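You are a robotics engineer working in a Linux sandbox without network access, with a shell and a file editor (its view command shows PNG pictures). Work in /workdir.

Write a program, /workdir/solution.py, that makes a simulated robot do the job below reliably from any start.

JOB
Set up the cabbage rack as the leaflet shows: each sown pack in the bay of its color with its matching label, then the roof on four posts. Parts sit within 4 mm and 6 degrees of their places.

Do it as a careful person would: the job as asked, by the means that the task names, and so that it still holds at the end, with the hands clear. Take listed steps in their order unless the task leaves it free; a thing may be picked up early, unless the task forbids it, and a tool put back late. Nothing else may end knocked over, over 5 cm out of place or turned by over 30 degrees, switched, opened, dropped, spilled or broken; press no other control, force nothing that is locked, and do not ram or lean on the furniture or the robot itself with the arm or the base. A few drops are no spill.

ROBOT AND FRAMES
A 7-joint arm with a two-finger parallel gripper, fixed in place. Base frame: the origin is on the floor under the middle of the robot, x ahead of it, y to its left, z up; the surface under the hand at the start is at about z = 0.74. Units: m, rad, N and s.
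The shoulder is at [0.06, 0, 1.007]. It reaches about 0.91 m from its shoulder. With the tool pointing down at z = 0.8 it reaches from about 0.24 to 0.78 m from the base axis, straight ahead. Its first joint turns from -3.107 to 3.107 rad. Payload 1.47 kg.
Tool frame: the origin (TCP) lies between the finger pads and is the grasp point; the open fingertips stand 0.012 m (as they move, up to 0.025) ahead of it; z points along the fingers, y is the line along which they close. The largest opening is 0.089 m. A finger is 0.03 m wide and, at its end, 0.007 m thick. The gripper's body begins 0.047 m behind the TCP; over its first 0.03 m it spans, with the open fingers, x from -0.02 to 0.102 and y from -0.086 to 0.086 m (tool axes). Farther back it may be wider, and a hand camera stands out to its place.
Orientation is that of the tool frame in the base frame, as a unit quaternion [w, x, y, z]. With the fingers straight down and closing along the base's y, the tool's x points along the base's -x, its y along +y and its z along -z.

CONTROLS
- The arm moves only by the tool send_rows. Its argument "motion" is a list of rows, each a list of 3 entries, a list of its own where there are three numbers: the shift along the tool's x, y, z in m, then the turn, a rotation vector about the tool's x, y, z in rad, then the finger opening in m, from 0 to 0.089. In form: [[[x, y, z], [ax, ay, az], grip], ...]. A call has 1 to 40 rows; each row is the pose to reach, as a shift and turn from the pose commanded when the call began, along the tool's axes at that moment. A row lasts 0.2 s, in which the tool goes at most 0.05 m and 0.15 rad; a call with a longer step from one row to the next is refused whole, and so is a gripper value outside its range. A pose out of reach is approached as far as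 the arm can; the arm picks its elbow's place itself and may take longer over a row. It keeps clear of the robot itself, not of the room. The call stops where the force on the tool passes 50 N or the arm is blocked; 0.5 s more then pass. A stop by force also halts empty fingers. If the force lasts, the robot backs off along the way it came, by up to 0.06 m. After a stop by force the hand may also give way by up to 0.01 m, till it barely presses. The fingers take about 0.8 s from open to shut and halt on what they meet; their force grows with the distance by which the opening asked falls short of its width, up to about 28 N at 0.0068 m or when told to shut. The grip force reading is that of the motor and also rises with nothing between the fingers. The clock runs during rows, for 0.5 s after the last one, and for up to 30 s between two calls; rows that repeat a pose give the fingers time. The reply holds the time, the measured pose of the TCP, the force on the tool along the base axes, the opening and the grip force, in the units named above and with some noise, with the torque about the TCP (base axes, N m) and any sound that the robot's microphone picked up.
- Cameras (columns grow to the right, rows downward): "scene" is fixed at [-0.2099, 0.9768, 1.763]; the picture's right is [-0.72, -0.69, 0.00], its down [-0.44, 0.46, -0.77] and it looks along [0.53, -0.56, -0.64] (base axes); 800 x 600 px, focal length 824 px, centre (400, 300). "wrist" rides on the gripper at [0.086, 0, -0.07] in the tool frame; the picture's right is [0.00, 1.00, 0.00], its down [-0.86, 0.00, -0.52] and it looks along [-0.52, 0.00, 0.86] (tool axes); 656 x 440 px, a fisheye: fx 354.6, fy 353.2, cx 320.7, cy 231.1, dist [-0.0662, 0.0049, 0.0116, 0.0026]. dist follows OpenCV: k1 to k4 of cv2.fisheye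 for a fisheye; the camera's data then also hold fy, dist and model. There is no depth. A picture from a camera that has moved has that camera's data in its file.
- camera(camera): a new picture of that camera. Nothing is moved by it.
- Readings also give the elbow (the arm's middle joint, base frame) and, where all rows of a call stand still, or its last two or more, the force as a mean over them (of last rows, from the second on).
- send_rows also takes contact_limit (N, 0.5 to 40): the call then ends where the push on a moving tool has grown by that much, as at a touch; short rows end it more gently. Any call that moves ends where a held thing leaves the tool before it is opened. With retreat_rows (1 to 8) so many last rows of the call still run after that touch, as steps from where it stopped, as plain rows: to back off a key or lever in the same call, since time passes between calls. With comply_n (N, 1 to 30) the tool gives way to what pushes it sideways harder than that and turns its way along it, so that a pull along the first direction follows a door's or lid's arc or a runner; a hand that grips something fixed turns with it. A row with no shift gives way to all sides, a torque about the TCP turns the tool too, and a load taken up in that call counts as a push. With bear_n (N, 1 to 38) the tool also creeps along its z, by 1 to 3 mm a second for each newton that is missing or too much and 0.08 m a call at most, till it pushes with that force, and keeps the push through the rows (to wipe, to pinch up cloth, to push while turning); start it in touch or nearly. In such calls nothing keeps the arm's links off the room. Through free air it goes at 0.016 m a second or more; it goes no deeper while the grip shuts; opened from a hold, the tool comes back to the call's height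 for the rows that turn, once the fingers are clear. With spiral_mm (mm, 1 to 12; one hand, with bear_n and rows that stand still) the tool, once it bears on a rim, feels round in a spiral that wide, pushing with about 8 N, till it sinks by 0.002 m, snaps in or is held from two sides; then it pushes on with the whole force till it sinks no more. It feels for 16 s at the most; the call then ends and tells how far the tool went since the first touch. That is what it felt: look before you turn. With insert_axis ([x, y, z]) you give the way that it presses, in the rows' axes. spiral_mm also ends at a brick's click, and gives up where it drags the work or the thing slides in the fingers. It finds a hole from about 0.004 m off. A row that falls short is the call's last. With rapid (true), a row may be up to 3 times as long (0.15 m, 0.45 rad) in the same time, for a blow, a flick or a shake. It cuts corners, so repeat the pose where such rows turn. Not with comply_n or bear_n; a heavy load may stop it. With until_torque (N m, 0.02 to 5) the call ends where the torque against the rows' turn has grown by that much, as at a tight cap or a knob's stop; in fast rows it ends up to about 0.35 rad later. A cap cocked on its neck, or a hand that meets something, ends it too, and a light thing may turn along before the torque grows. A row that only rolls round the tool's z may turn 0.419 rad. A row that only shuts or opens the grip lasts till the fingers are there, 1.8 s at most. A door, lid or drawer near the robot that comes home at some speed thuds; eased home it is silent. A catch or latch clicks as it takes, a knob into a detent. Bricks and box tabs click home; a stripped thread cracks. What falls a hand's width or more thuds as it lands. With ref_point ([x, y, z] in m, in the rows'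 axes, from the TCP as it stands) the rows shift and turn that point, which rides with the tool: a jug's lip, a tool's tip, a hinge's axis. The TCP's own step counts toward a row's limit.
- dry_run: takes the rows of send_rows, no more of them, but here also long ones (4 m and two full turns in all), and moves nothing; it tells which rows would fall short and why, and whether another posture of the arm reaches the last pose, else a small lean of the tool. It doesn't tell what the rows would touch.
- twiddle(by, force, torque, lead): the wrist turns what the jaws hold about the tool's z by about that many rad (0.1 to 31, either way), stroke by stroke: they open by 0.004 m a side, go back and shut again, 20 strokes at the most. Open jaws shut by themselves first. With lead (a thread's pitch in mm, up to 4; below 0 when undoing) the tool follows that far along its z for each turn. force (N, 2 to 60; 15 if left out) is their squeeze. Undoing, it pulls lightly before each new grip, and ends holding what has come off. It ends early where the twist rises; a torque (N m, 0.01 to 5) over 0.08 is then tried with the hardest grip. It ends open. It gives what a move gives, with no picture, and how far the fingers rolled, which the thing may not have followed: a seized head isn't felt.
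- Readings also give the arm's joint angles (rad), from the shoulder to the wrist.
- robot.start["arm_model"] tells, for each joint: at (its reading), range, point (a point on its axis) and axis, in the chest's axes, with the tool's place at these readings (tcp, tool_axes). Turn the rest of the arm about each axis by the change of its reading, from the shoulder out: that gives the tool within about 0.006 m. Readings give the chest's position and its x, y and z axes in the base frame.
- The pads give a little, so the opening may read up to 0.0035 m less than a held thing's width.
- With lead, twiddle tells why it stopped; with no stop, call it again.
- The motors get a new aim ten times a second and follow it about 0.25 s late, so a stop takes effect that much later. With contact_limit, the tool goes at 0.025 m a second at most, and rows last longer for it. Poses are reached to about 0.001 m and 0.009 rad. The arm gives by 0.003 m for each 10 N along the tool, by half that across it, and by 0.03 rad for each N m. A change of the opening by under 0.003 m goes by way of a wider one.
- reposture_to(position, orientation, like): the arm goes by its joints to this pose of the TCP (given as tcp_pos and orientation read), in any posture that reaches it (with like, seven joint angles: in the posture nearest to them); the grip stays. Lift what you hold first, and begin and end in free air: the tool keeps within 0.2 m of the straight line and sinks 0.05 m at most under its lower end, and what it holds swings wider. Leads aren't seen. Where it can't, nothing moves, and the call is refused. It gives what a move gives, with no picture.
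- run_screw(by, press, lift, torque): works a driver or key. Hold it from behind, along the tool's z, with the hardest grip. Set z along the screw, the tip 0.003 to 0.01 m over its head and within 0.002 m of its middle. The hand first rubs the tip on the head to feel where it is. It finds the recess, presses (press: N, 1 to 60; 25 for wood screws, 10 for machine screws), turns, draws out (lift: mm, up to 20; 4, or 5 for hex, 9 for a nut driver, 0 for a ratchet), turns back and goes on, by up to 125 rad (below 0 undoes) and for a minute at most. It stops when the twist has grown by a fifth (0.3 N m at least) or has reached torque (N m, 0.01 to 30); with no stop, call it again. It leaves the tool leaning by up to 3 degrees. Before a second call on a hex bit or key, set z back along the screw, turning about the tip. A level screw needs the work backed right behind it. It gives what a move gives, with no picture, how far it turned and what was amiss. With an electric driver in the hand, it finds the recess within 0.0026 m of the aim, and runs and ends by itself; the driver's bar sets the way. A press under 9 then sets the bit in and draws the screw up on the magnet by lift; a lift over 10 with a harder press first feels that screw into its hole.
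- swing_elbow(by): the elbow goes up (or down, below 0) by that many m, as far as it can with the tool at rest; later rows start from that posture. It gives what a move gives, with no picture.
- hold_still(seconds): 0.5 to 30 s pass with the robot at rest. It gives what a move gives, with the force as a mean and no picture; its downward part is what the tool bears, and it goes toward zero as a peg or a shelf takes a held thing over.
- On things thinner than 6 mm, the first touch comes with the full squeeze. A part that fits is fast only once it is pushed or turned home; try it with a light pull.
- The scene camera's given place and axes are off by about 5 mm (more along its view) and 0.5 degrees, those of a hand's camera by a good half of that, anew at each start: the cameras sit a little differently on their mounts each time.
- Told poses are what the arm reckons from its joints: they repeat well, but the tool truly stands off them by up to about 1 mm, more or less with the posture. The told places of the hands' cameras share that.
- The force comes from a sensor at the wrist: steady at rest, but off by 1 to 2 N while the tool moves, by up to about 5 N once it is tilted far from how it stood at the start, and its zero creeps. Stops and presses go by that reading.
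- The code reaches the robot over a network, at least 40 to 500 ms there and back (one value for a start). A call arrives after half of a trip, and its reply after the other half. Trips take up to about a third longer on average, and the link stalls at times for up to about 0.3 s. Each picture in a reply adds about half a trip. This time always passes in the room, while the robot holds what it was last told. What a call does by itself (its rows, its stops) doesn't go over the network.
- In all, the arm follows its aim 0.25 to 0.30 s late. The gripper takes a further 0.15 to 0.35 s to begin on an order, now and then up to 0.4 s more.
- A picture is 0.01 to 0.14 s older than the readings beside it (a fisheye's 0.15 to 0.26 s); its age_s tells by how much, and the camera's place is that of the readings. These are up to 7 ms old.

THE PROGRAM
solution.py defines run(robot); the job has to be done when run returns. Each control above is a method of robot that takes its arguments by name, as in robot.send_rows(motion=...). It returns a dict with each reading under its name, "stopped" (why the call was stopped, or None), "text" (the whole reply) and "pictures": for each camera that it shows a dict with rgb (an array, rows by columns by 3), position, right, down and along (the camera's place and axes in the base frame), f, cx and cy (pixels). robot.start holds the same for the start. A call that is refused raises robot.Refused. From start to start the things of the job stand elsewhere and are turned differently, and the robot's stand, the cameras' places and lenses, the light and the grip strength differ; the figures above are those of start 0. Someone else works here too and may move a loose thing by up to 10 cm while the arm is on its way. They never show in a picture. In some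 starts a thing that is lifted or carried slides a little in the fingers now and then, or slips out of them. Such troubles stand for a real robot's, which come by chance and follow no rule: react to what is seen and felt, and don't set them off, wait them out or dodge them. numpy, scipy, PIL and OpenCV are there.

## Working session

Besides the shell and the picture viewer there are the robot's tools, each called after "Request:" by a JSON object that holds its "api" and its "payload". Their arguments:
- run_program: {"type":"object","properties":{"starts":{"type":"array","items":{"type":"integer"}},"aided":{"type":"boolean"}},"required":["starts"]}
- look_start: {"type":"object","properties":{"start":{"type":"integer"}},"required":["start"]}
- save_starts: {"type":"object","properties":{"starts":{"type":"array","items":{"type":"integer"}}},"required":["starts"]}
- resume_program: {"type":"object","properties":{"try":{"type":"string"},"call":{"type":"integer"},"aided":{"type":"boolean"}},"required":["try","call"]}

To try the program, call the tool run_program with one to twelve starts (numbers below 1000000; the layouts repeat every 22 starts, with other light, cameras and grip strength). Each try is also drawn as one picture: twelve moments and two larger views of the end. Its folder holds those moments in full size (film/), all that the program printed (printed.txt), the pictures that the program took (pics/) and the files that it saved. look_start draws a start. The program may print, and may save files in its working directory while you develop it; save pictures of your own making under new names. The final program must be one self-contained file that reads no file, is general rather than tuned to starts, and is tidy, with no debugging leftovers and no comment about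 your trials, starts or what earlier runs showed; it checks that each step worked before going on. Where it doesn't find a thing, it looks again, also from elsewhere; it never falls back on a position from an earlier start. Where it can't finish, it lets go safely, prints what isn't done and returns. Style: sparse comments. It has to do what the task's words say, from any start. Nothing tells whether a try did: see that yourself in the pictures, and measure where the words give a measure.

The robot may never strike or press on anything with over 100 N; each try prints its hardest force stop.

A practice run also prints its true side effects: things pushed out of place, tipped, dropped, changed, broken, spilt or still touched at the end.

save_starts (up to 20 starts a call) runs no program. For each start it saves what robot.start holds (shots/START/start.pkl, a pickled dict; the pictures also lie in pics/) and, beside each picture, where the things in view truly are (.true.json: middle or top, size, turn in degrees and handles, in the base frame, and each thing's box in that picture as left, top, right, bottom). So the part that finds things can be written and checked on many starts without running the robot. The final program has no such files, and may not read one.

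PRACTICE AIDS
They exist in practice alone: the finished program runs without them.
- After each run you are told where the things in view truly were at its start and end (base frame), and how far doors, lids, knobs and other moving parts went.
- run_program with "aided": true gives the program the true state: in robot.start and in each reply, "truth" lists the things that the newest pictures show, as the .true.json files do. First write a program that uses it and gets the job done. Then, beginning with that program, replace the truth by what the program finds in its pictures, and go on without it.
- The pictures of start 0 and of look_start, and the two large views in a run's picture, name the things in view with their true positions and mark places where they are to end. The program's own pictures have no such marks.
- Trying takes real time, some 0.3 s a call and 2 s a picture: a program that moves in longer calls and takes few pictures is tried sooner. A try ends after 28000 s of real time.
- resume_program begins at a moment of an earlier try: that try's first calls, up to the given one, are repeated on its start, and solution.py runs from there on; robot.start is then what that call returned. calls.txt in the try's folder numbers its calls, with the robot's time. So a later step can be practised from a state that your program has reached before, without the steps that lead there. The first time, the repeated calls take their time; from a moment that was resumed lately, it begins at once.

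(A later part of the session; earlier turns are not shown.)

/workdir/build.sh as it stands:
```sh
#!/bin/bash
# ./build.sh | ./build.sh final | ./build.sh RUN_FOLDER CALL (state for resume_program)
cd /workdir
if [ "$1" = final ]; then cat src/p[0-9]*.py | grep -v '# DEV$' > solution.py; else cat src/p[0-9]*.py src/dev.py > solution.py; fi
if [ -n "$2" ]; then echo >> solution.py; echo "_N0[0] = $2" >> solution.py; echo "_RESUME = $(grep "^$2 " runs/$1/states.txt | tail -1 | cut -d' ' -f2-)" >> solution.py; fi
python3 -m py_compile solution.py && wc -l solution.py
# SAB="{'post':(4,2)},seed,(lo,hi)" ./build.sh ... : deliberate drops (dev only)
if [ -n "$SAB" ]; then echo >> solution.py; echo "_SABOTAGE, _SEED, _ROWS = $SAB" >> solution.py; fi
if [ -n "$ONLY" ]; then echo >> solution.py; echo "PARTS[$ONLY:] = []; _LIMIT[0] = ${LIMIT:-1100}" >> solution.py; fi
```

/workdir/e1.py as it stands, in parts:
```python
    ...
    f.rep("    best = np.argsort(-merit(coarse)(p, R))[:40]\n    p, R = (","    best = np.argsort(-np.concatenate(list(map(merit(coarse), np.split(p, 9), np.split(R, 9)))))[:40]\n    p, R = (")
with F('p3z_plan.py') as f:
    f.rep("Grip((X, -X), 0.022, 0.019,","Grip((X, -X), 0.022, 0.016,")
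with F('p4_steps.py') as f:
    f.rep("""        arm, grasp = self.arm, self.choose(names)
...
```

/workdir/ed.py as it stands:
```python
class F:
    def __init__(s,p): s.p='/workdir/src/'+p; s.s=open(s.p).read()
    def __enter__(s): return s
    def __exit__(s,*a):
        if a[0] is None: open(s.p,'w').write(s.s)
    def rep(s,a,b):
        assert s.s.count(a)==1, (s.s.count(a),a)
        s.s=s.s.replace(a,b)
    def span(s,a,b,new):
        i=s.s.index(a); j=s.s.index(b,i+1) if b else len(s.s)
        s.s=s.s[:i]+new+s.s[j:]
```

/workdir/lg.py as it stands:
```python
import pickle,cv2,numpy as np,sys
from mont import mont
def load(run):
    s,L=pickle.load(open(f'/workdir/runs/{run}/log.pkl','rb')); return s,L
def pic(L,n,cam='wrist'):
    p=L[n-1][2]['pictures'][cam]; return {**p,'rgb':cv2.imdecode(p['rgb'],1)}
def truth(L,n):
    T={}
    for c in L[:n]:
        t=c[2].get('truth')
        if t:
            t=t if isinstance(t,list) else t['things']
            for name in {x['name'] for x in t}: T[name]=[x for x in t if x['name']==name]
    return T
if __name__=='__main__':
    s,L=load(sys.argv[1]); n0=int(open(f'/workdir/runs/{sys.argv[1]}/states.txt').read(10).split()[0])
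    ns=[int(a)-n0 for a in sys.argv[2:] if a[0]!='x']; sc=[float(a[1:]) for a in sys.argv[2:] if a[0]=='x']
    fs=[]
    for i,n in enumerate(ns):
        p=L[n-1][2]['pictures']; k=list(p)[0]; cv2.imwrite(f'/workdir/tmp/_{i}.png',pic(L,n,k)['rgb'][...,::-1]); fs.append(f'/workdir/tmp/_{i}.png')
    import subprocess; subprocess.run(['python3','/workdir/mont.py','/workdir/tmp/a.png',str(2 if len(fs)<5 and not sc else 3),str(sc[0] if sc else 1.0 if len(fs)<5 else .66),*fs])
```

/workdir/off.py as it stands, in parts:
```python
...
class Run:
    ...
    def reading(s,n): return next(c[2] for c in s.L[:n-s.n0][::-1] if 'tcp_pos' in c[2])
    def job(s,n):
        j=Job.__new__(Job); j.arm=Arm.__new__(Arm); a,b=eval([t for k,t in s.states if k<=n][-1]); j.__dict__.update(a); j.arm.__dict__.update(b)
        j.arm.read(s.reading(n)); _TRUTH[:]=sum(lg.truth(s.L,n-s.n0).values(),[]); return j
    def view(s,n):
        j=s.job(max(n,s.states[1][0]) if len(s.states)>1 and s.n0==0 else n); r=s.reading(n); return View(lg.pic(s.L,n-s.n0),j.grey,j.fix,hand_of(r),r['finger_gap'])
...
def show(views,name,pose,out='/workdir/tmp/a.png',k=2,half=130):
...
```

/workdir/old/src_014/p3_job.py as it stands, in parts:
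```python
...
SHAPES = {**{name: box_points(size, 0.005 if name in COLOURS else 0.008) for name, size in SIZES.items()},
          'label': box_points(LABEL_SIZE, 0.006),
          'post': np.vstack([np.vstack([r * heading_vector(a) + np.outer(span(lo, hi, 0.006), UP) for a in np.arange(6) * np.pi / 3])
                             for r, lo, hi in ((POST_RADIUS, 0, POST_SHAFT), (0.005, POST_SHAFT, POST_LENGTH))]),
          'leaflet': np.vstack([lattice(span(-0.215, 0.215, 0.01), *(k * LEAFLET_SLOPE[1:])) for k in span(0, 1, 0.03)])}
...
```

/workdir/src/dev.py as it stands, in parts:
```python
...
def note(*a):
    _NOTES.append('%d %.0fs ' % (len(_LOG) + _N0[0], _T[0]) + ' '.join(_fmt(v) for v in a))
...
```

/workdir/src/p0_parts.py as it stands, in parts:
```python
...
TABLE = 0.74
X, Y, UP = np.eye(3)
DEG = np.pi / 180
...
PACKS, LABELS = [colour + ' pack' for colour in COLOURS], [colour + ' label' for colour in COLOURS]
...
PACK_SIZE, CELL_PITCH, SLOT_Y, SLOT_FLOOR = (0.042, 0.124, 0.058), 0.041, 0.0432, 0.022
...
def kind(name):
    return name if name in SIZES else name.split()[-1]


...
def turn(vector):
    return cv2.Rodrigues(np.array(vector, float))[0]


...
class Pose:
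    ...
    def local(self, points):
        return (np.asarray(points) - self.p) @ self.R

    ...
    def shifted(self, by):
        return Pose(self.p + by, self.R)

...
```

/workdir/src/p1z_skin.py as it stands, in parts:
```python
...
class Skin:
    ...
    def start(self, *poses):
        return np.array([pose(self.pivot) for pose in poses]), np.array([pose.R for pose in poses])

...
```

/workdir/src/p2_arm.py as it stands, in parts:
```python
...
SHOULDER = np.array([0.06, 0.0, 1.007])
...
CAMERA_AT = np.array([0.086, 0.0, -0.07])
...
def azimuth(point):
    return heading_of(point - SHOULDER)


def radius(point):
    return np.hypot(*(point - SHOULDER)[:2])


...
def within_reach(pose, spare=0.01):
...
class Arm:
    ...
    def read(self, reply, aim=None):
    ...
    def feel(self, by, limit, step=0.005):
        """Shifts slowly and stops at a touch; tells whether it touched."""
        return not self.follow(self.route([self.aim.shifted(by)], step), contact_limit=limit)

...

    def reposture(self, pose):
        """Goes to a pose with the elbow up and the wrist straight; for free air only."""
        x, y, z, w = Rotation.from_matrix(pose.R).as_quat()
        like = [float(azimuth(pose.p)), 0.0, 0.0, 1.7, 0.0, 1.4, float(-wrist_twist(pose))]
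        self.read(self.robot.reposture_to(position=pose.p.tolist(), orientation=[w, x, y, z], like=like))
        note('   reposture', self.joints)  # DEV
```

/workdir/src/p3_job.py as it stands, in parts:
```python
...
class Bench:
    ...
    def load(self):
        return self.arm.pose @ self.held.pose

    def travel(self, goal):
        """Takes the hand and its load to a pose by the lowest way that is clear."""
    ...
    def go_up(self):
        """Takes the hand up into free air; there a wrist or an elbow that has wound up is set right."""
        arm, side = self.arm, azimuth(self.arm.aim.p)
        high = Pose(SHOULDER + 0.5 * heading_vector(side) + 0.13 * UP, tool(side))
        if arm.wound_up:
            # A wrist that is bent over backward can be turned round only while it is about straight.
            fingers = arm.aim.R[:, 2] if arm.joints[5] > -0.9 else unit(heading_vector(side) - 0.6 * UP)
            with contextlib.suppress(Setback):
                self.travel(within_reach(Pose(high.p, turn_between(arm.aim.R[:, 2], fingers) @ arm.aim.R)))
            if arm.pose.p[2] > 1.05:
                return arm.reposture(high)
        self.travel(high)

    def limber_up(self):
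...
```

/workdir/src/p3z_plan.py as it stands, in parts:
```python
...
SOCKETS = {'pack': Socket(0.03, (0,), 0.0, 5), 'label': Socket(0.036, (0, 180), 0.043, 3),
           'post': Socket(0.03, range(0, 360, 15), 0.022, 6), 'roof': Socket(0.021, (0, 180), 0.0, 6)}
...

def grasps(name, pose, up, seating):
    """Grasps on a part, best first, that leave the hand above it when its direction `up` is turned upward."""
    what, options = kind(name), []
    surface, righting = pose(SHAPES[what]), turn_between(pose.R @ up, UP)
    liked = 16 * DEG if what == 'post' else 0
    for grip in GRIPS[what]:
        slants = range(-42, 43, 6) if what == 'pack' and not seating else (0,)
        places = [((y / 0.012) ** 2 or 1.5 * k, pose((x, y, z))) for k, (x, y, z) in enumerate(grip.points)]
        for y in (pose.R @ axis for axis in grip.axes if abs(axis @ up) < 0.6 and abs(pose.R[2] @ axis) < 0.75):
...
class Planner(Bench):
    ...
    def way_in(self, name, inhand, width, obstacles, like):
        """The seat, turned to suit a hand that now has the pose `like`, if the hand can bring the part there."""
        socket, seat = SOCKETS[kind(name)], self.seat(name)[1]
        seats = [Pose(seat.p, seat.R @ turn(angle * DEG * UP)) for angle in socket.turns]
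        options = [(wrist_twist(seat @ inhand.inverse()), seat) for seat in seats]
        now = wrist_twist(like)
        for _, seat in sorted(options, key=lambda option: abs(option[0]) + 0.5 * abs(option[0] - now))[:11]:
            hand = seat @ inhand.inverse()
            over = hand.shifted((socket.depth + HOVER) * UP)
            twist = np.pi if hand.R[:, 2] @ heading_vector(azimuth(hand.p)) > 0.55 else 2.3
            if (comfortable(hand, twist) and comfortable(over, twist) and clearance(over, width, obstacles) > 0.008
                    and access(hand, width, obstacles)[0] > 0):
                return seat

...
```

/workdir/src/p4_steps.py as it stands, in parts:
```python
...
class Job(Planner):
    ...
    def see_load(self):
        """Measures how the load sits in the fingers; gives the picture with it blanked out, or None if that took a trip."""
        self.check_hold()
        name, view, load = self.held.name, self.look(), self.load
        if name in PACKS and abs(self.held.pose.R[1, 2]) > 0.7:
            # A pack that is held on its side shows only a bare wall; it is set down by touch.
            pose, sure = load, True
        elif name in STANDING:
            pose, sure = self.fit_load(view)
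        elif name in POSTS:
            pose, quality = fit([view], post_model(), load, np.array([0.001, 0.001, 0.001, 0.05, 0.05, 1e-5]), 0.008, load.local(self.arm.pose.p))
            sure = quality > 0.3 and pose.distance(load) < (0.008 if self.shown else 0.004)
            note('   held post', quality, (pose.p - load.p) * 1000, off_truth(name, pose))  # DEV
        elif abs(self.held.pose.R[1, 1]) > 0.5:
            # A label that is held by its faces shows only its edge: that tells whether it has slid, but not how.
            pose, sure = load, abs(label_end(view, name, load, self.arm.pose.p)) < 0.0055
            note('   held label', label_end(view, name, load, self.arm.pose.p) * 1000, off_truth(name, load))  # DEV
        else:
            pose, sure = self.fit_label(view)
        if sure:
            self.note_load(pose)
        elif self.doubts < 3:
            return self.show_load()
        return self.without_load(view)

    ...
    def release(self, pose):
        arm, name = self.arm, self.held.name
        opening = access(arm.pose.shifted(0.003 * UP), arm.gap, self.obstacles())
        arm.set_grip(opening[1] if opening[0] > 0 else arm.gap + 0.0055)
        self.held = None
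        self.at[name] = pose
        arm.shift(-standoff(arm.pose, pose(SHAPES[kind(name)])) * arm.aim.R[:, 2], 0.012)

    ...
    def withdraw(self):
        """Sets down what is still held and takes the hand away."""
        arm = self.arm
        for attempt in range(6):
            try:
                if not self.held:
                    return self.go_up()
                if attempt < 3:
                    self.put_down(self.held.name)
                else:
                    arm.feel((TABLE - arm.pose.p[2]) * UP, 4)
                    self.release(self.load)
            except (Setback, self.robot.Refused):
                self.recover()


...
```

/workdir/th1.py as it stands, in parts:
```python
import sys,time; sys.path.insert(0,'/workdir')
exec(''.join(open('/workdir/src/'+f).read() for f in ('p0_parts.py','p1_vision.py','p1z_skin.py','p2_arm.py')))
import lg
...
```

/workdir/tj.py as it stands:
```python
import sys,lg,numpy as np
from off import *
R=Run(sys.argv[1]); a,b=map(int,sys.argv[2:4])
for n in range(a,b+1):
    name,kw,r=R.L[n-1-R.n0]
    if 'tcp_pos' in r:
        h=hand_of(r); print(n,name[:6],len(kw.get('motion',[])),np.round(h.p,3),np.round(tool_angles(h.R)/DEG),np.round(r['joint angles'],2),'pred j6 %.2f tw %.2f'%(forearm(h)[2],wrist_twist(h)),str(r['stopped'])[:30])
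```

Request:
{"api": "resume_program", "payload": {"try": "023_start2", "call": 74, "aided": true}}

```text
start 2: the program ran to its end; ended at 221 s after 63 calls; force stops 0; side effects: none; picture: runs/029_start2/film.png
truly, at the start (base frame, m): rack base middle [0.638, 0.131, 0.76], turned -94.0 degrees; green cell pack middle [0.805, 0.398, 0.769], turned 13.0 degrees; green stake label middle [0.422, -0.201, 0.796], turned -83.0 degrees; red cell pack middle [0.568, 0.493, 0.769], turned 18.0 degrees; red stake label middle [0.41, -0.105, 0.796], turned -83.0 degrees; yellow cell pack middle [0.702, 0.536, 0.769], turned -102.0 degrees; yellow stake label middle [0.426, -0.232, 0.796], turned -83.0 degrees; blue cell pack middle [0.629, 0.363, 0.769], turned -91.0 degrees; blue stake label middle [0.411, -0.138, 0.796], turned -83.0 degrees; purple cell pack middle [0.409, 0.531, 0.769], turned 21.0 degrees; purple stake label middle [0.416, -0.169, 0.796], turned -83.0 degrees; roof post middle [0.582, -0.141, 0.849], turned -59.0 degrees; roof post middle [0.607, -0.182, 0.849], turned -59.0 degrees; roof post middle [0.632, -0.223, 0.849], turned -59.0 degrees; roof post middle [0.656, -0.264, 0.849], turned -59.0 degrees; rack roof middle [0.403, 0.152, 0.757], turned -88.0 degrees
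truly, at the end (base frame, m): rack base middle [0.638, 0.131, 0.76], turned -94.0 degrees; green cell pack middle [0.805, 0.398, 0.769], turned 13.0 degrees; red cell pack middle [0.568, 0.493, 0.769], turned 18.0 degrees; yellow cell pack middle [0.702, 0.536, 0.769], turned -102.0 degrees; blue cell pack middle [0.629, 0.363, 0.769], turned -91.0 degrees; purple cell pack middle [0.415, 0.271, 0.769], turned 62.0 degrees; roof post middle [0.582, -0.141, 0.849], turned -59.0 degrees; roof post middle [0.607, -0.182, 0.849], turned -59.0 degrees; roof post middle [0.632, -0.223, 0.849], turned -59.0 degrees; roof post middle [0.656, -0.264, 0.849], turned -59.0 degrees; rack roof middle [0.403, 0.152, 0.757], turned -88.0 degrees; leaflet middle [0.867, 0.094, 0.873], turned -94.0 degrees; label block middle [0.417, -0.169, 0.758], turned -83.0 degrees
Not done: green pack, red pack, yellow pack, blue pack, purple pack (it found no way there; nothing moved).
```

```bash
cd /workdir && grep -E "plan|gripped|SETBACK|LOST|hunted|nudge|CRASH|free|tight|cpu|reposture|STOP|held|shown|lowered" runs/029_start2/notes.txt | cut -c1-190 | head -24
```

```text
75 167s SETBACK it found no way there; nothing moved
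78 170s SETBACK it found no way there; nothing moved
81 173s SETBACK it found no way there; nothing moved
84 176s SETBACK it found no way there; nothing moved
87 179s SETBACK it found no way there; nothing moved
90 182s SETBACK it found no way there; nothing moved
93 185s SETBACK it found no way there; nothing moved
96 188s SETBACK it found no way there; nothing moved
99 189s    held purple pack 0.25 0.39 [0.166 -7.56 5.03] [-8.66 -0.209 -0.0124] T[-1.7 0.1 0.7 y0.4 t89]
99 189s    held purple pack 0.237 0.393 [-0.154 -10.4 5.49] [-8.66 -0.328 0.817] T[-1.3 1.9 -1.6 y0.2 t89]
101 193s    STOP None [0.556 0.0263 1.1] [0.534 0.0448 0.964] [-0.2 -0.4 -0.8] 0.0417 [1.1 1.23 -2.22 1.91 -1.58 -1.49 3.06]
104 194s    held purple pack 0.482 0.479 [0.41 -7.42 4.88] [-8.49 -0.468 0] T[-0.7 0.4 1.0 y0.4 t74]
104 194s    held purple pack 0.482 0.484 [0.419 -7.42 4.88] [-8.49 -0.475 -0.0015] T[-0.7 0.4 1.0 y0.4 t74]
106 196s    STOP None [0.555 0.0264 1.1] [0.439 -0.148 0.964] [0 -0.1 -0.9] 0.0417 [1.1 1.23 -2.22 1.91 -1.58 -1.49 3.06]
109 197s    held purple pack 0.429 0.488 [0.254 -7.34 4.54] [-8.35 -0.292 0.0015] T[-0.4 0.2 1.0 y0.6 t74]
109 197s    held purple pack 0.429 0.509 [0.422 -7.34 4.58] [-8.4 -0.434 0.0134] T[-0.5 0.2 1.0 y0.4 t74]
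109 197s    free place 1 0.03 True 90 [0.47 0.41 0.74]
110 202s    STOP None [0.556 0.187 0.988] [0.481 0.39 0.84] [-0.2 0 -1.2] 0.0417 [0.267 0.962 -0.162 0.579 -2.71 -1.65 2.88]
112 205s    STOP None [0.554 0.187 0.997] [0.556 0.187 1.03] [-0.2 -0.3 -1] 0.0417 [0.185 0.986 0.211 0.504 -3.02 -1.67 3]
113 206s    STOP None [0.553 0.186 0.997] [0.555 0.187 1.02] [-0.2 -0.1 -0.9] 0.0417 [0.176 0.962 0.216 0.553 -3.02 -1.65 2.97]
115 207s    STOP None [0.551 0.186 0.993] [0.553 0.186 0.803] [-0.2 -0.2 -0.9] 0.0417 [0.183 0.979 0.215 0.531 -3.03 -1.67 2.92]
117 210s    STOP None [0.55 0.186 0.994] [0.558 0.17 1.05] [-0.5 -0.1 0.2] 0.0656 [0.173 0.955 0.222 0.579 -3.02 -1.65 2.88]
119 212s    STOP None [0.549 0.185 0.992] [0.55 0.186 1.02] [-0.4 0 0.1] 0.0656 [0.176 0.967 0.223 0.562 -3.03 -1.66 2.85]
120 213s    STOP None [0.548 0.185 0.992] [0.55 0.186 1.02] [-0.1 -0.4 0.3] 0.0656 [0.18 0.974 0.223 0.552 -3.03 -1.67 2.83]
```

```bash
cd /workdir && python3 tj.py 029_start2 75 79; python3 - <<'E'
import glob,os,lg,numpy as np
for d in sorted(glob.glob('/workdir/runs/02[23]_*')):
    s,L=lg.load(os.path.basename(d)); prev=None
    for name,kw,r in L:
        if name=='reposture_to' and (abs(prev[4])>1.3 or prev[5]<0): print(os.path.basename(d),np.round(prev,1),np.round(r['joint angles'],1))
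        if 'tcp_pos' in r: prev=r['joint angles']
E
grep -i -m3 "repost" runs/029_start2/calls.txt | cut -c1-300
```

```text
75 send_r 15 [0.56  0.021 1.137] [-34.  47.  35.] [ 1.58  0.72 -2.22  2.15 -1.64 -0.94  2.53] pred j6 0.06 tw -0.63 None
76 hold_s 0 [0.56  0.021 1.137] [-34.  47.  35.] [ 1.58  0.72 -2.22  2.15 -1.64 -0.94  2.53] pred j6 0.06 tw -0.64 None
78 send_r 3 [0.56  0.021 1.137] [-34.  47.  35.] [ 1.58  0.72 -2.22  2.15 -1.64 -0.94  2.53] pred j6 0.06 tw -0.64 None
79 hold_s 0 [0.56  0.021 1.137] [-34.  47.  35.] [ 1.58  0.72 -2.22  2.15 -1.64 -0.94  2.53] pred j6 0.06 tw -0.63 None
022_start7 [ 2.1 -0.2 -0.7  2.   2.  -0.8 -1.8] [ 0.8  0.1  0.1  1.4 -0.   1.6  0. ]
023_start0 [ 0.9 -0.4  0.2  2.3 -1.3  0.7  1.7] [ 0.9  0.1 -0.   1.4 -0.   1.6  0. ]
023_start1 [ 1.7 -0.5 -0.5  2.3 -1.5  0.9  1.8] [ 0.9  0.1 -0.   1.4  0.   1.6 -0. ]
023_start1 [ 1.8 -0.4 -0.5  2.3 -1.5  1.1  1.8] [ 0.9  0.1 -0.   1.4  0.   1.6 -0. ]
023_start4 [ 1.9  0.8 -2.1  2.  -1.6 -1.3  2. ] [ 0.8  0.1 -0.1  1.4  0.   1.6 -0. ]
023_start5 [ 1.8 -0.5 -0.6  2.3 -1.6  1.2  1.7] [ 0.7  0.1  0.   1.4 -0.   1.6  0. ]
023_start9 [ 0.2 -0.4  0.3  2.3 -2.2 -0.1  2.2] [ 0.6  0.1  0.1  1.4 -0.   1.6  0. ]
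11 37.1 s reposture_to
```

```bash
cd /workdir && cat > tf.py <<'E'
from off import *
s=pickle.load(open('shots/0/start.pkl','rb')); M={k:np.array(v) for k,v in s['arm_model'].items() if k!='note'}; print(M.keys(), M['tool_axes'], M['tcp'])
def fk(q):
    pose=Pose(M['tcp'],M['tool_axes'].T)
    for c,p,a in list(zip(q-M['at'],M['point'],M['axis']))[::-1]: pose=Pose(p,turn(c*a))@pose.shifted(-p)
    return pose.shifted([0,0,1.007])
for q,side in (([1.58,.72,-2.22,2.15,-1.64,-.94,2.53],.04),([.552,.747,-1.16,1.1,-2.44,-1.65,3.07],.04),([.71,1.03,-1.5,1.38,-2.12,-1.65,3.06],.04),([2.1,-.2,-.7,2,2,-.8,-1.8],.9),([1.9,.8,-2.1,2,-1.6,-1.3,2],.7),([1.8,-.5,-.6,2.3,-1.6,1.2,1.7],.7),([.2,-.4,.3,2.3,-2.2,-.1,2.2],.7)):
    q=np.array(q); g=np.array([side,.1,0,1.4,0,1.6,0])
    print(' | '.join('%.2f %.2f %d'%(radius(p.p),p.p[2],azimuth(p.p)/DEG) for p in (fk(q+(g-q)*t) for t in np.linspace(0,1,7))))
E
python3 tf.py
```

```text
dict_keys(['at', 'range', 'point', 'axis', 'slides', 'tcp', 'tool_axes']) [[-1.e+00 -3.e-04 -2.e-04]
 [-3.e-04  1.e+00  1.e-03]
 [ 2.e-04  1.e-03 -1.e+00]] [ 0.4075 -0.2191  0.0393]
0.50 1.14 2 | 0.61 1.13 -3 | 0.67 1.13 -8 | 0.69 1.11 -12 | 0.66 1.10 -12 | 0.59 1.10 -8 | 0.50 1.15 2
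0.47 1.05 2 | 0.63 1.09 6 | 0.73 1.22 5 | 0.76 1.32 -2 | 0.73 1.30 -9 | 0.65 1.21 -9 | 0.50 1.15 2
0.47 0.96 2 | 0.63 0.97 3 | 0.75 1.08 0 | 0.78 1.18 -6 | 0.74 1.19 -11 | 0.65 1.15 -9 | 0.50 1.15 2
0.50 1.13 53 | 0.59 1.24 57 | 0.63 1.31 62 | 0.64 1.32 67 | 0.63 1.26 68 | 0.58 1.19 63 | 0.50 1.15 51
0.50 1.14 39 | 0.62 1.14 33 | 0.70 1.15 27 | 0.72 1.14 23 | 0.69 1.12 22 | 0.61 1.11 28 | 0.50 1.15 40
0.50 1.16 41 | 0.49 1.18 36 | 0.49 1.18 33 | 0.48 1.17 33 | 0.48 1.16 34 | 0.49 1.15 37 | 0.50 1.15 40
0.50 1.11 38 | 0.56 1.21 34 | 0.59 1.26 29 | 0.59 1.26 25 | 0.57 1.22 24 | 0.54 1.17 29 | 0.50 1.15 40
```

```bash
cd /workdir && python3 - <<'E'
from ed import F
with F('p2_arm.py') as f:
    f.span("    def reposture(self, pose):",None,'''    def pose_at(self, joints):
        model = self.robot.start['arm_model']
        pose = Pose(model['tcp'], np.transpose(model['tool_axes']))
        for change, point, axis in list(zip(joints - model['at'], np.array(model['point']), np.array(model['axis'])))[::-1]:
            pose = Pose(point, turn(change * axis)) @ pose.shifted(-point)
        return pose.shifted(SHOULDER[2] * UP)

    def unwind(self):
        """Brings the elbow up and the wrist straight, in hops if the wrist is bent over backward; for free air only."""
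        easy = [azimuth(self.pose.p), 0.1, 0.0, 1.4, 0.0, 1.6, 0.0]
        for joints in np.linspace(self.joints, easy, 4 if self.joints[5] < 0 else 2)[1:]:
            pose = self.pose_at(joints)
            x, y, z, w = Rotation.from_matrix(pose.R).as_quat()
            self.read(self.robot.reposture_to(position=pose.p.tolist(), orientation=[w, x, y, z], like=joints.tolist()))
            note('   reposture', self.joints)  # DEV


''')
with F('p3_job.py') as f:
    f.span("            # A wrist that is bent over backward can","        self.travel(high)\n","""            with contextlib.suppress(Setback):
                self.travel(within_reach(Pose(high.p, arm.aim.R)))
            if arm.pose.p[2] > 1.0:
                return arm.unwind()
""")
with F('p4_steps.py') as f:
    f.rep("""                else:
                    arm.feel((TABLE - arm.pose.p[2]) * UP, 4)
                    self.release(self.load)
""","""                elif arm.feel((TABLE - arm.pose.p[2]) * UP, 4) and self.load(SHAPES[kind(self.held.name)])[:, 2].min() < TABLE + 0.08:
                    self.release(self.load)
""")
E
ONLY=5 LIMIT=120 ./build.sh 023_start2 74
```

```text
2131 solution.py
```

Request:
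{"api": "resume_program", "payload": {"try": "023_start2", "call": 74, "aided": true}}

```text
start 2: the program ran to its end; ended at 254 s after 53 calls; force stops 0; side effects: cr pack flat is still touched; picture: runs/030_start2/film.png
truly, at the start (base frame, m): rack base middle [0.638, 0.131, 0.76], turned -94.0 degrees; green cell pack middle [0.805, 0.398, 0.769], turned 13.0 degrees; green stake label middle [0.422, -0.201, 0.796], turned -83.0 degrees; red cell pack middle [0.568, 0.493, 0.769], turned 18.0 degrees; red stake label middle [0.41, -0.105, 0.796], turned -83.0 degrees; yellow cell pack middle [0.702, 0.536, 0.769], turned -102.0 degrees; yellow stake label middle [0.426, -0.232, 0.796], turned -83.0 degrees; blue cell pack middle [0.629, 0.363, 0.769], turned -91.0 degrees; blue stake label middle [0.411, -0.138, 0.796], turned -83.0 degrees; purple cell pack middle [0.409, 0.531, 0.769], turned 21.0 degrees; purple stake label middle [0.416, -0.169, 0.796], turned -83.0 degrees; roof post middle [0.582, -0.141, 0.849], turned -59.0 degrees; roof post middle [0.607, -0.182, 0.849], turned -59.0 degrees; roof post middle [0.632, -0.223, 0.849], turned -59.0 degrees; roof post middle [0.656, -0.264, 0.849], turned -59.0 degrees; rack roof middle [0.403, 0.152, 0.757], turned -88.0 degrees
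truly, at the end (base frame, m): rack base middle [0.638, 0.131, 0.76], turned -94.0 degrees; green cell pack middle [0.805, 0.398, 0.769], turned 13.0 degrees; green stake label middle [0.422, -0.201, 0.796], turned -83.0 degrees; red cell pack middle [0.568, 0.493, 0.769], turned 18.0 degrees; red stake label middle [0.41, -0.105, 0.796], turned -83.0 degrees; yellow cell pack middle [0.702, 0.536, 0.769], turned -102.0 degrees; yellow stake label middle [0.426, -0.232, 0.796], turned -83.0 degrees; blue cell pack middle [0.629, 0.363, 0.769], turned -91.0 degrees; purple cell pack middle [0.629, 0.015, 0.8], turned -94.0 degrees; purple stake label middle [0.416, -0.169, 0.796], turned -83.0 degrees; roof post middle [0.582, -0.141, 0.849], turned -59.0 degrees; roof post middle [0.607, -0.182, 0.849], turned -59.0 degrees; roof post middle [0.632, -0.223, 0.849], turned -59.0 degrees; roof post middle [0.656, -0.264, 0.849], turned -59.0 degrees; rack roof middle [0.403, 0.152, 0.757], turned -88.0 degrees; post block middle [0.619, -0.202, 0.76], turned -59.0 degrees
CRASH _Late('out of time')
```

```bash
cd /workdir && grep -E "plan|gripped|SETBACK|LOST|hunted|nudge|CRASH|free|tight|cpu|reposture|STOP|held|shown|lowered" runs/030_start2/notes.txt | cut -c1-190 | head -20
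```

```text
75 164s    STOP None [0.523 0.0196 0.979] [0.559 0.0213 1.14] [-0.2 -0.1 -1] 0.0417 [0.714 1 -1.51 1.38 -2.13 -1.67 3.05]
76 166s    STOP None [0.532 0.0193 1.02] [0.559 0.0213 1.14] [-0.1 -0.3 -0.9] 0.0417 [0.593 0.84 -1.27 1.16 -2.34 -1.66 3.06]
76 166s SETBACK the arm was stopped on its way
78 168s    STOP None [0.53 0.019 1.02] [0.532 0.0192 1.06] [-0.2 0.1 -0.9] 0.0417 [0.609 0.826 -1.27 1.18 -2.35 -1.64 3.06]
79 169s    STOP None [0.531 0.0192 1.03] [0.532 0.0192 1.06] [-0.1 -0.2 -1.1] 0.0417 [0.604 0.826 -1.28 1.17 -2.35 -1.65 3.06]
81 170s    STOP None [0.53 0.0182 1.03] [0.56 0.0204 1.14] [-0.2 -0.3 -1] 0.0417 [0.6 0.824 -1.28 1.16 -2.35 -1.66 3.06]
82 172s    reposture [0.405 0.576 -0.833 1.25 -1.56 -0.562 2.02]
82 172s SETBACK it found no way there; nothing moved
86 178s    reposture [0.335 -0.265 -0.286 2.26 -0.087 0.258 0.061]
87 180s    reposture [0.218 -0.084 -0.162 1.83 -0.03 0.927 0.017]
88 182s    reposture [0.211 0.103 -0.159 1.4 0.017 1.6 -0.01]
89 182s    held purple pack 0.321 0.392 [0.276 -7.17 4.91] [-8.21 -0.317 0.0026] T[-1.0 -0.3 1.4 y0.3 t39]!tilt37
89 182s    held purple pack 0.661 0.396 [0.395 -7.19 5.01] [-8.24 -0.445 0.0137] T[-1.1 -0.3 1.4 y0.3 t39]!tilt37
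93 188s    shown 0.987 [1.3 -0.0191 2.62 -2.33 4.7 0.407] 0.145 [-0.391 -6.2 -5.46] [1.07 3.64 -0.193] T[-2.0 -4.7 -2.0 y-0.1 t7]!tilt14 T[1.1 0.9 -9.3 y-0.4 t7]!tilt18
94 188s    held purple pack 0.26 0.161 [1.22 2.39 -0.825] [2.6 -1.24 0.294] T[-3.2 -5.5 -2.5 y-0.1 t7]!tilt17
94 188s    held purple pack 0.345 0.375 [3.07 -13.1 -2.76] [-4.09 -0.0498 1.66] T[0.2 5.5 -7.4 y1.5 t7]!tilt10
98 193s    shown 0.985 [1.32 -0.024 2.58 -2.33 4.68 0.409] 0.0819 [-0.644 -7.59 -3.85] [1.09 1.1 0.262] T[-2.1 -4.3 -2.2 y0.2 t8]!tilt15 T[1.6 1.6 -8.0 y-0.6 t8]!tilt16
99 193s    held purple pack 0.185 0.109 [-5.66 2.94 -0.949] [4.06 -0.796 5.45] T[2.6 -8.2 -2.9 y5.2 t8]!tilt19
99 193s    held purple pack 0.649 0.375 [3.34 -13.7 -3.27] [1.59 -6.36 -179] T[0.5 6.2 -8.3 y1.1 t8]!tilt11
99 193s    free place 1 0.03 True 90 [0.47 0.41 0.74]
```

```bash
cd /workdir; for s in 0 1 4 5 6 8 9 10 13; do echo == $s; grep -E "held|shown" runs/023_start$s/notes.txt | awk '($3=="held" && ($6<0.65 || $7<0.8)) || $3=="shown"' | sed -E 's/\[[-0-9.e ]*\] \[[-0-9.e ]*\] T/T/; s/ pack//' | cut -c1-125 | head -7; done
```

```text
== 0
== 1
119 211s    held green 0.983 0.747 T[0.6 -0.9 -0.2 y-0.3 t0]
119 211s    held green 0.983 0.746 T[0.6 -0.9 -0.2 y-0.3 t0]
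== 4
== 5
== 6
81 148s    held purple 0 0.37 T[0.7 -0.5 0.5 y-0.8 t83]
81 148s    held purple 0 0.375 T[3.3 -1.1 -0.9 y2.1 t83]!tilt86
86 159s    shown 0.971 [0.583 2.72 -2.66 0.466 2.04 -4.62] 0.0654 T[-2.2 -1.1 -1.7 y-0.5 t11]!tilt14 T[1.3 0.6 -7.1 y0.1 t11]
87 159s    held purple 0 0.329 T[-2.2 -1.1 -1.7 y-0.5 t11]!tilt14
87 159s    held purple 0 0.364 T[2.4 -2.7 -2.9 y-2.2 t11]!tilt16
91 166s    shown 0.971 [0.446 2.17 -2.45 0.13 2.17 -4.65] 0.207 T[3.4 0.9 -2.2 y-0.3 t11]!tilt15 T[-3.4 -1.8 -4.5 y-1.2 t11]!
92 166s    held purple 0.2 0.329 T[2.3 0.8 -0.6 y-0.3 t11]!tilt14
== 8
116 271s    held yellow 1 0.785 T[0.5 -0.2 1.5 y0.0 t4]
== 9
139 277s    held purple 0 0.375 T[-0.2 -0.4 -0.4 y0.4 t83]
139 277s    held purple 0 0.375 T[-0.2 -0.4 -0.4 y0.4 t83]
143 284s    shown 0.89 [-0.836 0.593 -0.726 2.9 2.36 0.297] 0.537 T[0.3 0.3 0.7 y-0.1 t14] T[-0.1 -0.3 1.2 y-0.4 t14]
144 284s    held purple 0.466 0.448 T[-3.1 -2.5 7.3 y-0.4 t14]!tilt7
144 284s    held purple 0.483 0.454 T[-3.1 -2.3 7.3 y-0.6 t14]!tilt7
148 289s    shown 0.894 [-0.466 0.333 0.342 2.56 1.94 0.795] 0.564 T[-0.8 -0.6 1.2 y-0.4 t14] T[-0.8 -0.5 1.2 y-0.9 t14]
149 289s    held purple 0.19 0.218 T[-3.2 -4.4 8.4 y-2.2 t14]!tilt10
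== 10
== 13
```

```bash
cd /workdir && sed -n '/^def agreement/,/^def [a-z_]*(/p;/^def pack_model/,/^def [a-z_]*(/p' src/p1_vision.py
```

```text
def pack_model(colour):
    model, top = Model(step=0.003), PACK_SIZE[2]
    cells = CELL_PITCH * np.arange(-1, 2)
    model.probe(1, colour + ' rim', outline(0.02, 0.061, top, 0.014), lattice((-0.01, 0.01), (-0.0205, 0.0205), top))
    model.probe(1, 'soil', lattice((-0.011, 0, 0.011), np.r_[np.add.outer(cells[:2], (-0.011, 0, 0.011)).ravel(), 0.03], top))
    model.probe(-0.5, colour, lattice((-0.01, 0.01), np.add.outer(cells[:2], (-0.01, 0, 0.01)).ravel(), top))
    model.probe(0.4, colour + ' rim', lattice((-0.01, 0, 0.01), (0.039, 0.048), top))
    rgb = paint_of(colour)
    on_soil, on_grey = 0.7 * unit(rgb - (0.48, 0.37, 0.34)), unit(rgb - rgb.mean())
    for y in cells:
        model.rectangle(0, y, top, 0.0185, 0.0185, on_soil, HIDDEN, 0.004, hollow=True, corner=0.005)
    model.rectangle(0, 0, top, 0.021, 0.062, on_grey, HIDDEN, 0.006, corner=0.005)
    model.rectangle(0, SLOT_Y, top, 0.017, 0.0062, on_soil, HIDDEN, 0.003, corner=0.007)
    model.rectangle(0, SLOT_Y, top, 0.014, 0.0035, on_soil, HIDDEN, 0.003, hollow=True, corner=0.004)
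    return model


def label_model(colour):
def agreement(view, model, pose):
    """The score of `search` for one pose, over the probes that are in sight."""
    solids = model.solids_at(pose)
    shares = [(weight, view.share(material, pose(points), () if material == 'post' else solids)) for weight, material, points in model.probes]
    shares = [(weight, share) for weight, share in shares if not np.isnan(share)]
    return sum(w * s for w, s in shares) / max(1.5, sum(max(w, 0) for w, _ in shares))


def search(view, model, centre, radius, yaws=None, height=TABLE, taken=()):
```

```bash
cd /workdir && cat > ts2.py <<'E'
from off import *
ims=[]
for run,calls in [('023_start6',(81,87)),('023_start9',(139,144)),('030_start2',(89,94))]:
    R=Run(run)
    for n in calls:
        j=R.job(n); v=R.view(n); j.arm.read(R.reading(n)); name=j.held.name; load=j.load
        print(run,n,'cam',np.round(load.local(v.camera.p),2))
        ims.append(show([v],name,load,None,1,150))
cv2.imwrite('tmp/a.png',np.hstack(ims))
E
python3 ts2.py
```

```text
023_start6 81 cam [ 0.   -0.12  0.04]
023_start6 87 cam [ 0.   -0.12  0.05]
023_start9 139 cam [0.   0.13 0.05]
023_start9 144 cam [0.   0.12 0.05]
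030_start2 89 cam [0.   0.12 0.05]
030_start2 94 cam [0.   0.12 0.05]
```

View /workdir/tmp/a.png

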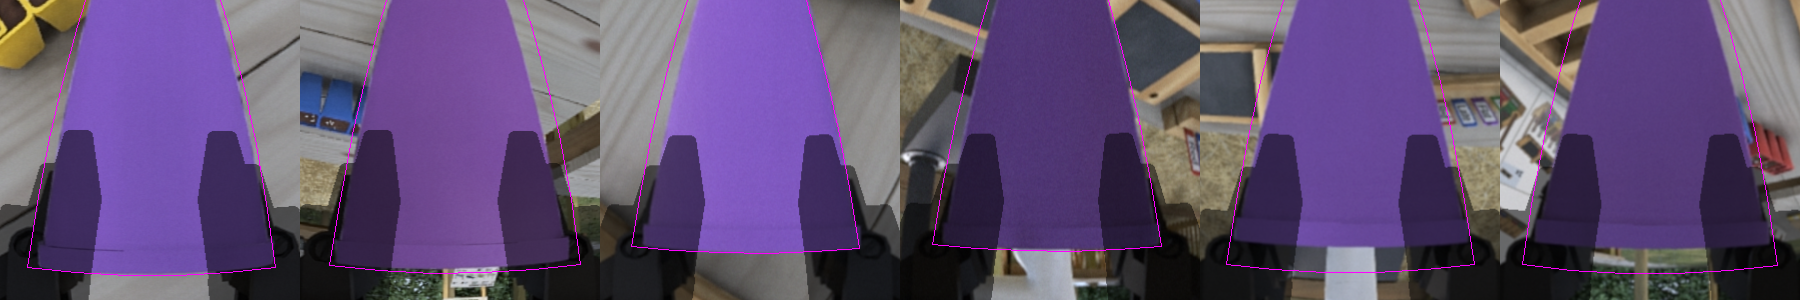

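```bash
cd /workdir && python3 - <<'E'
from ed import F
with F('p3z_plan.py') as f:
    f.rep('''def grasps(name, pose, up, seating):''','''def held_blind(name, inhand):
    """Whether the hand's camera sees only a bare wall of a held pack, which tells nothing of its pose."""
    return name in PACKS and inhand.local(CAMERA_AT)[2] < PACK_SIZE[2] + 0.015


def grasps(name, pose, up, seating):''')
    f.rep("""        socket, seat = SOCKETS[kind(name)], self.seat(name)[1]
        seats =""","""        if held_blind(name, inhand):
            return None
        socket, seat = SOCKETS[kind(name)], self.seat(name)[1]
        seats =""")
with F('p4_steps.py') as f:
    f.rep("""        if name in PACKS and abs(self.held.pose.R[1, 2]) > 0.7:
            # A pack that is held on its side shows only a bare wall; it is set down by touch.
""","""        if held_blind(name, self.held.pose):
""")
E
SAB="{'label':(5,2),'post':(4,1.5)},3,(5,30)" ./build.sh
```

```text
2134 solution.py
```

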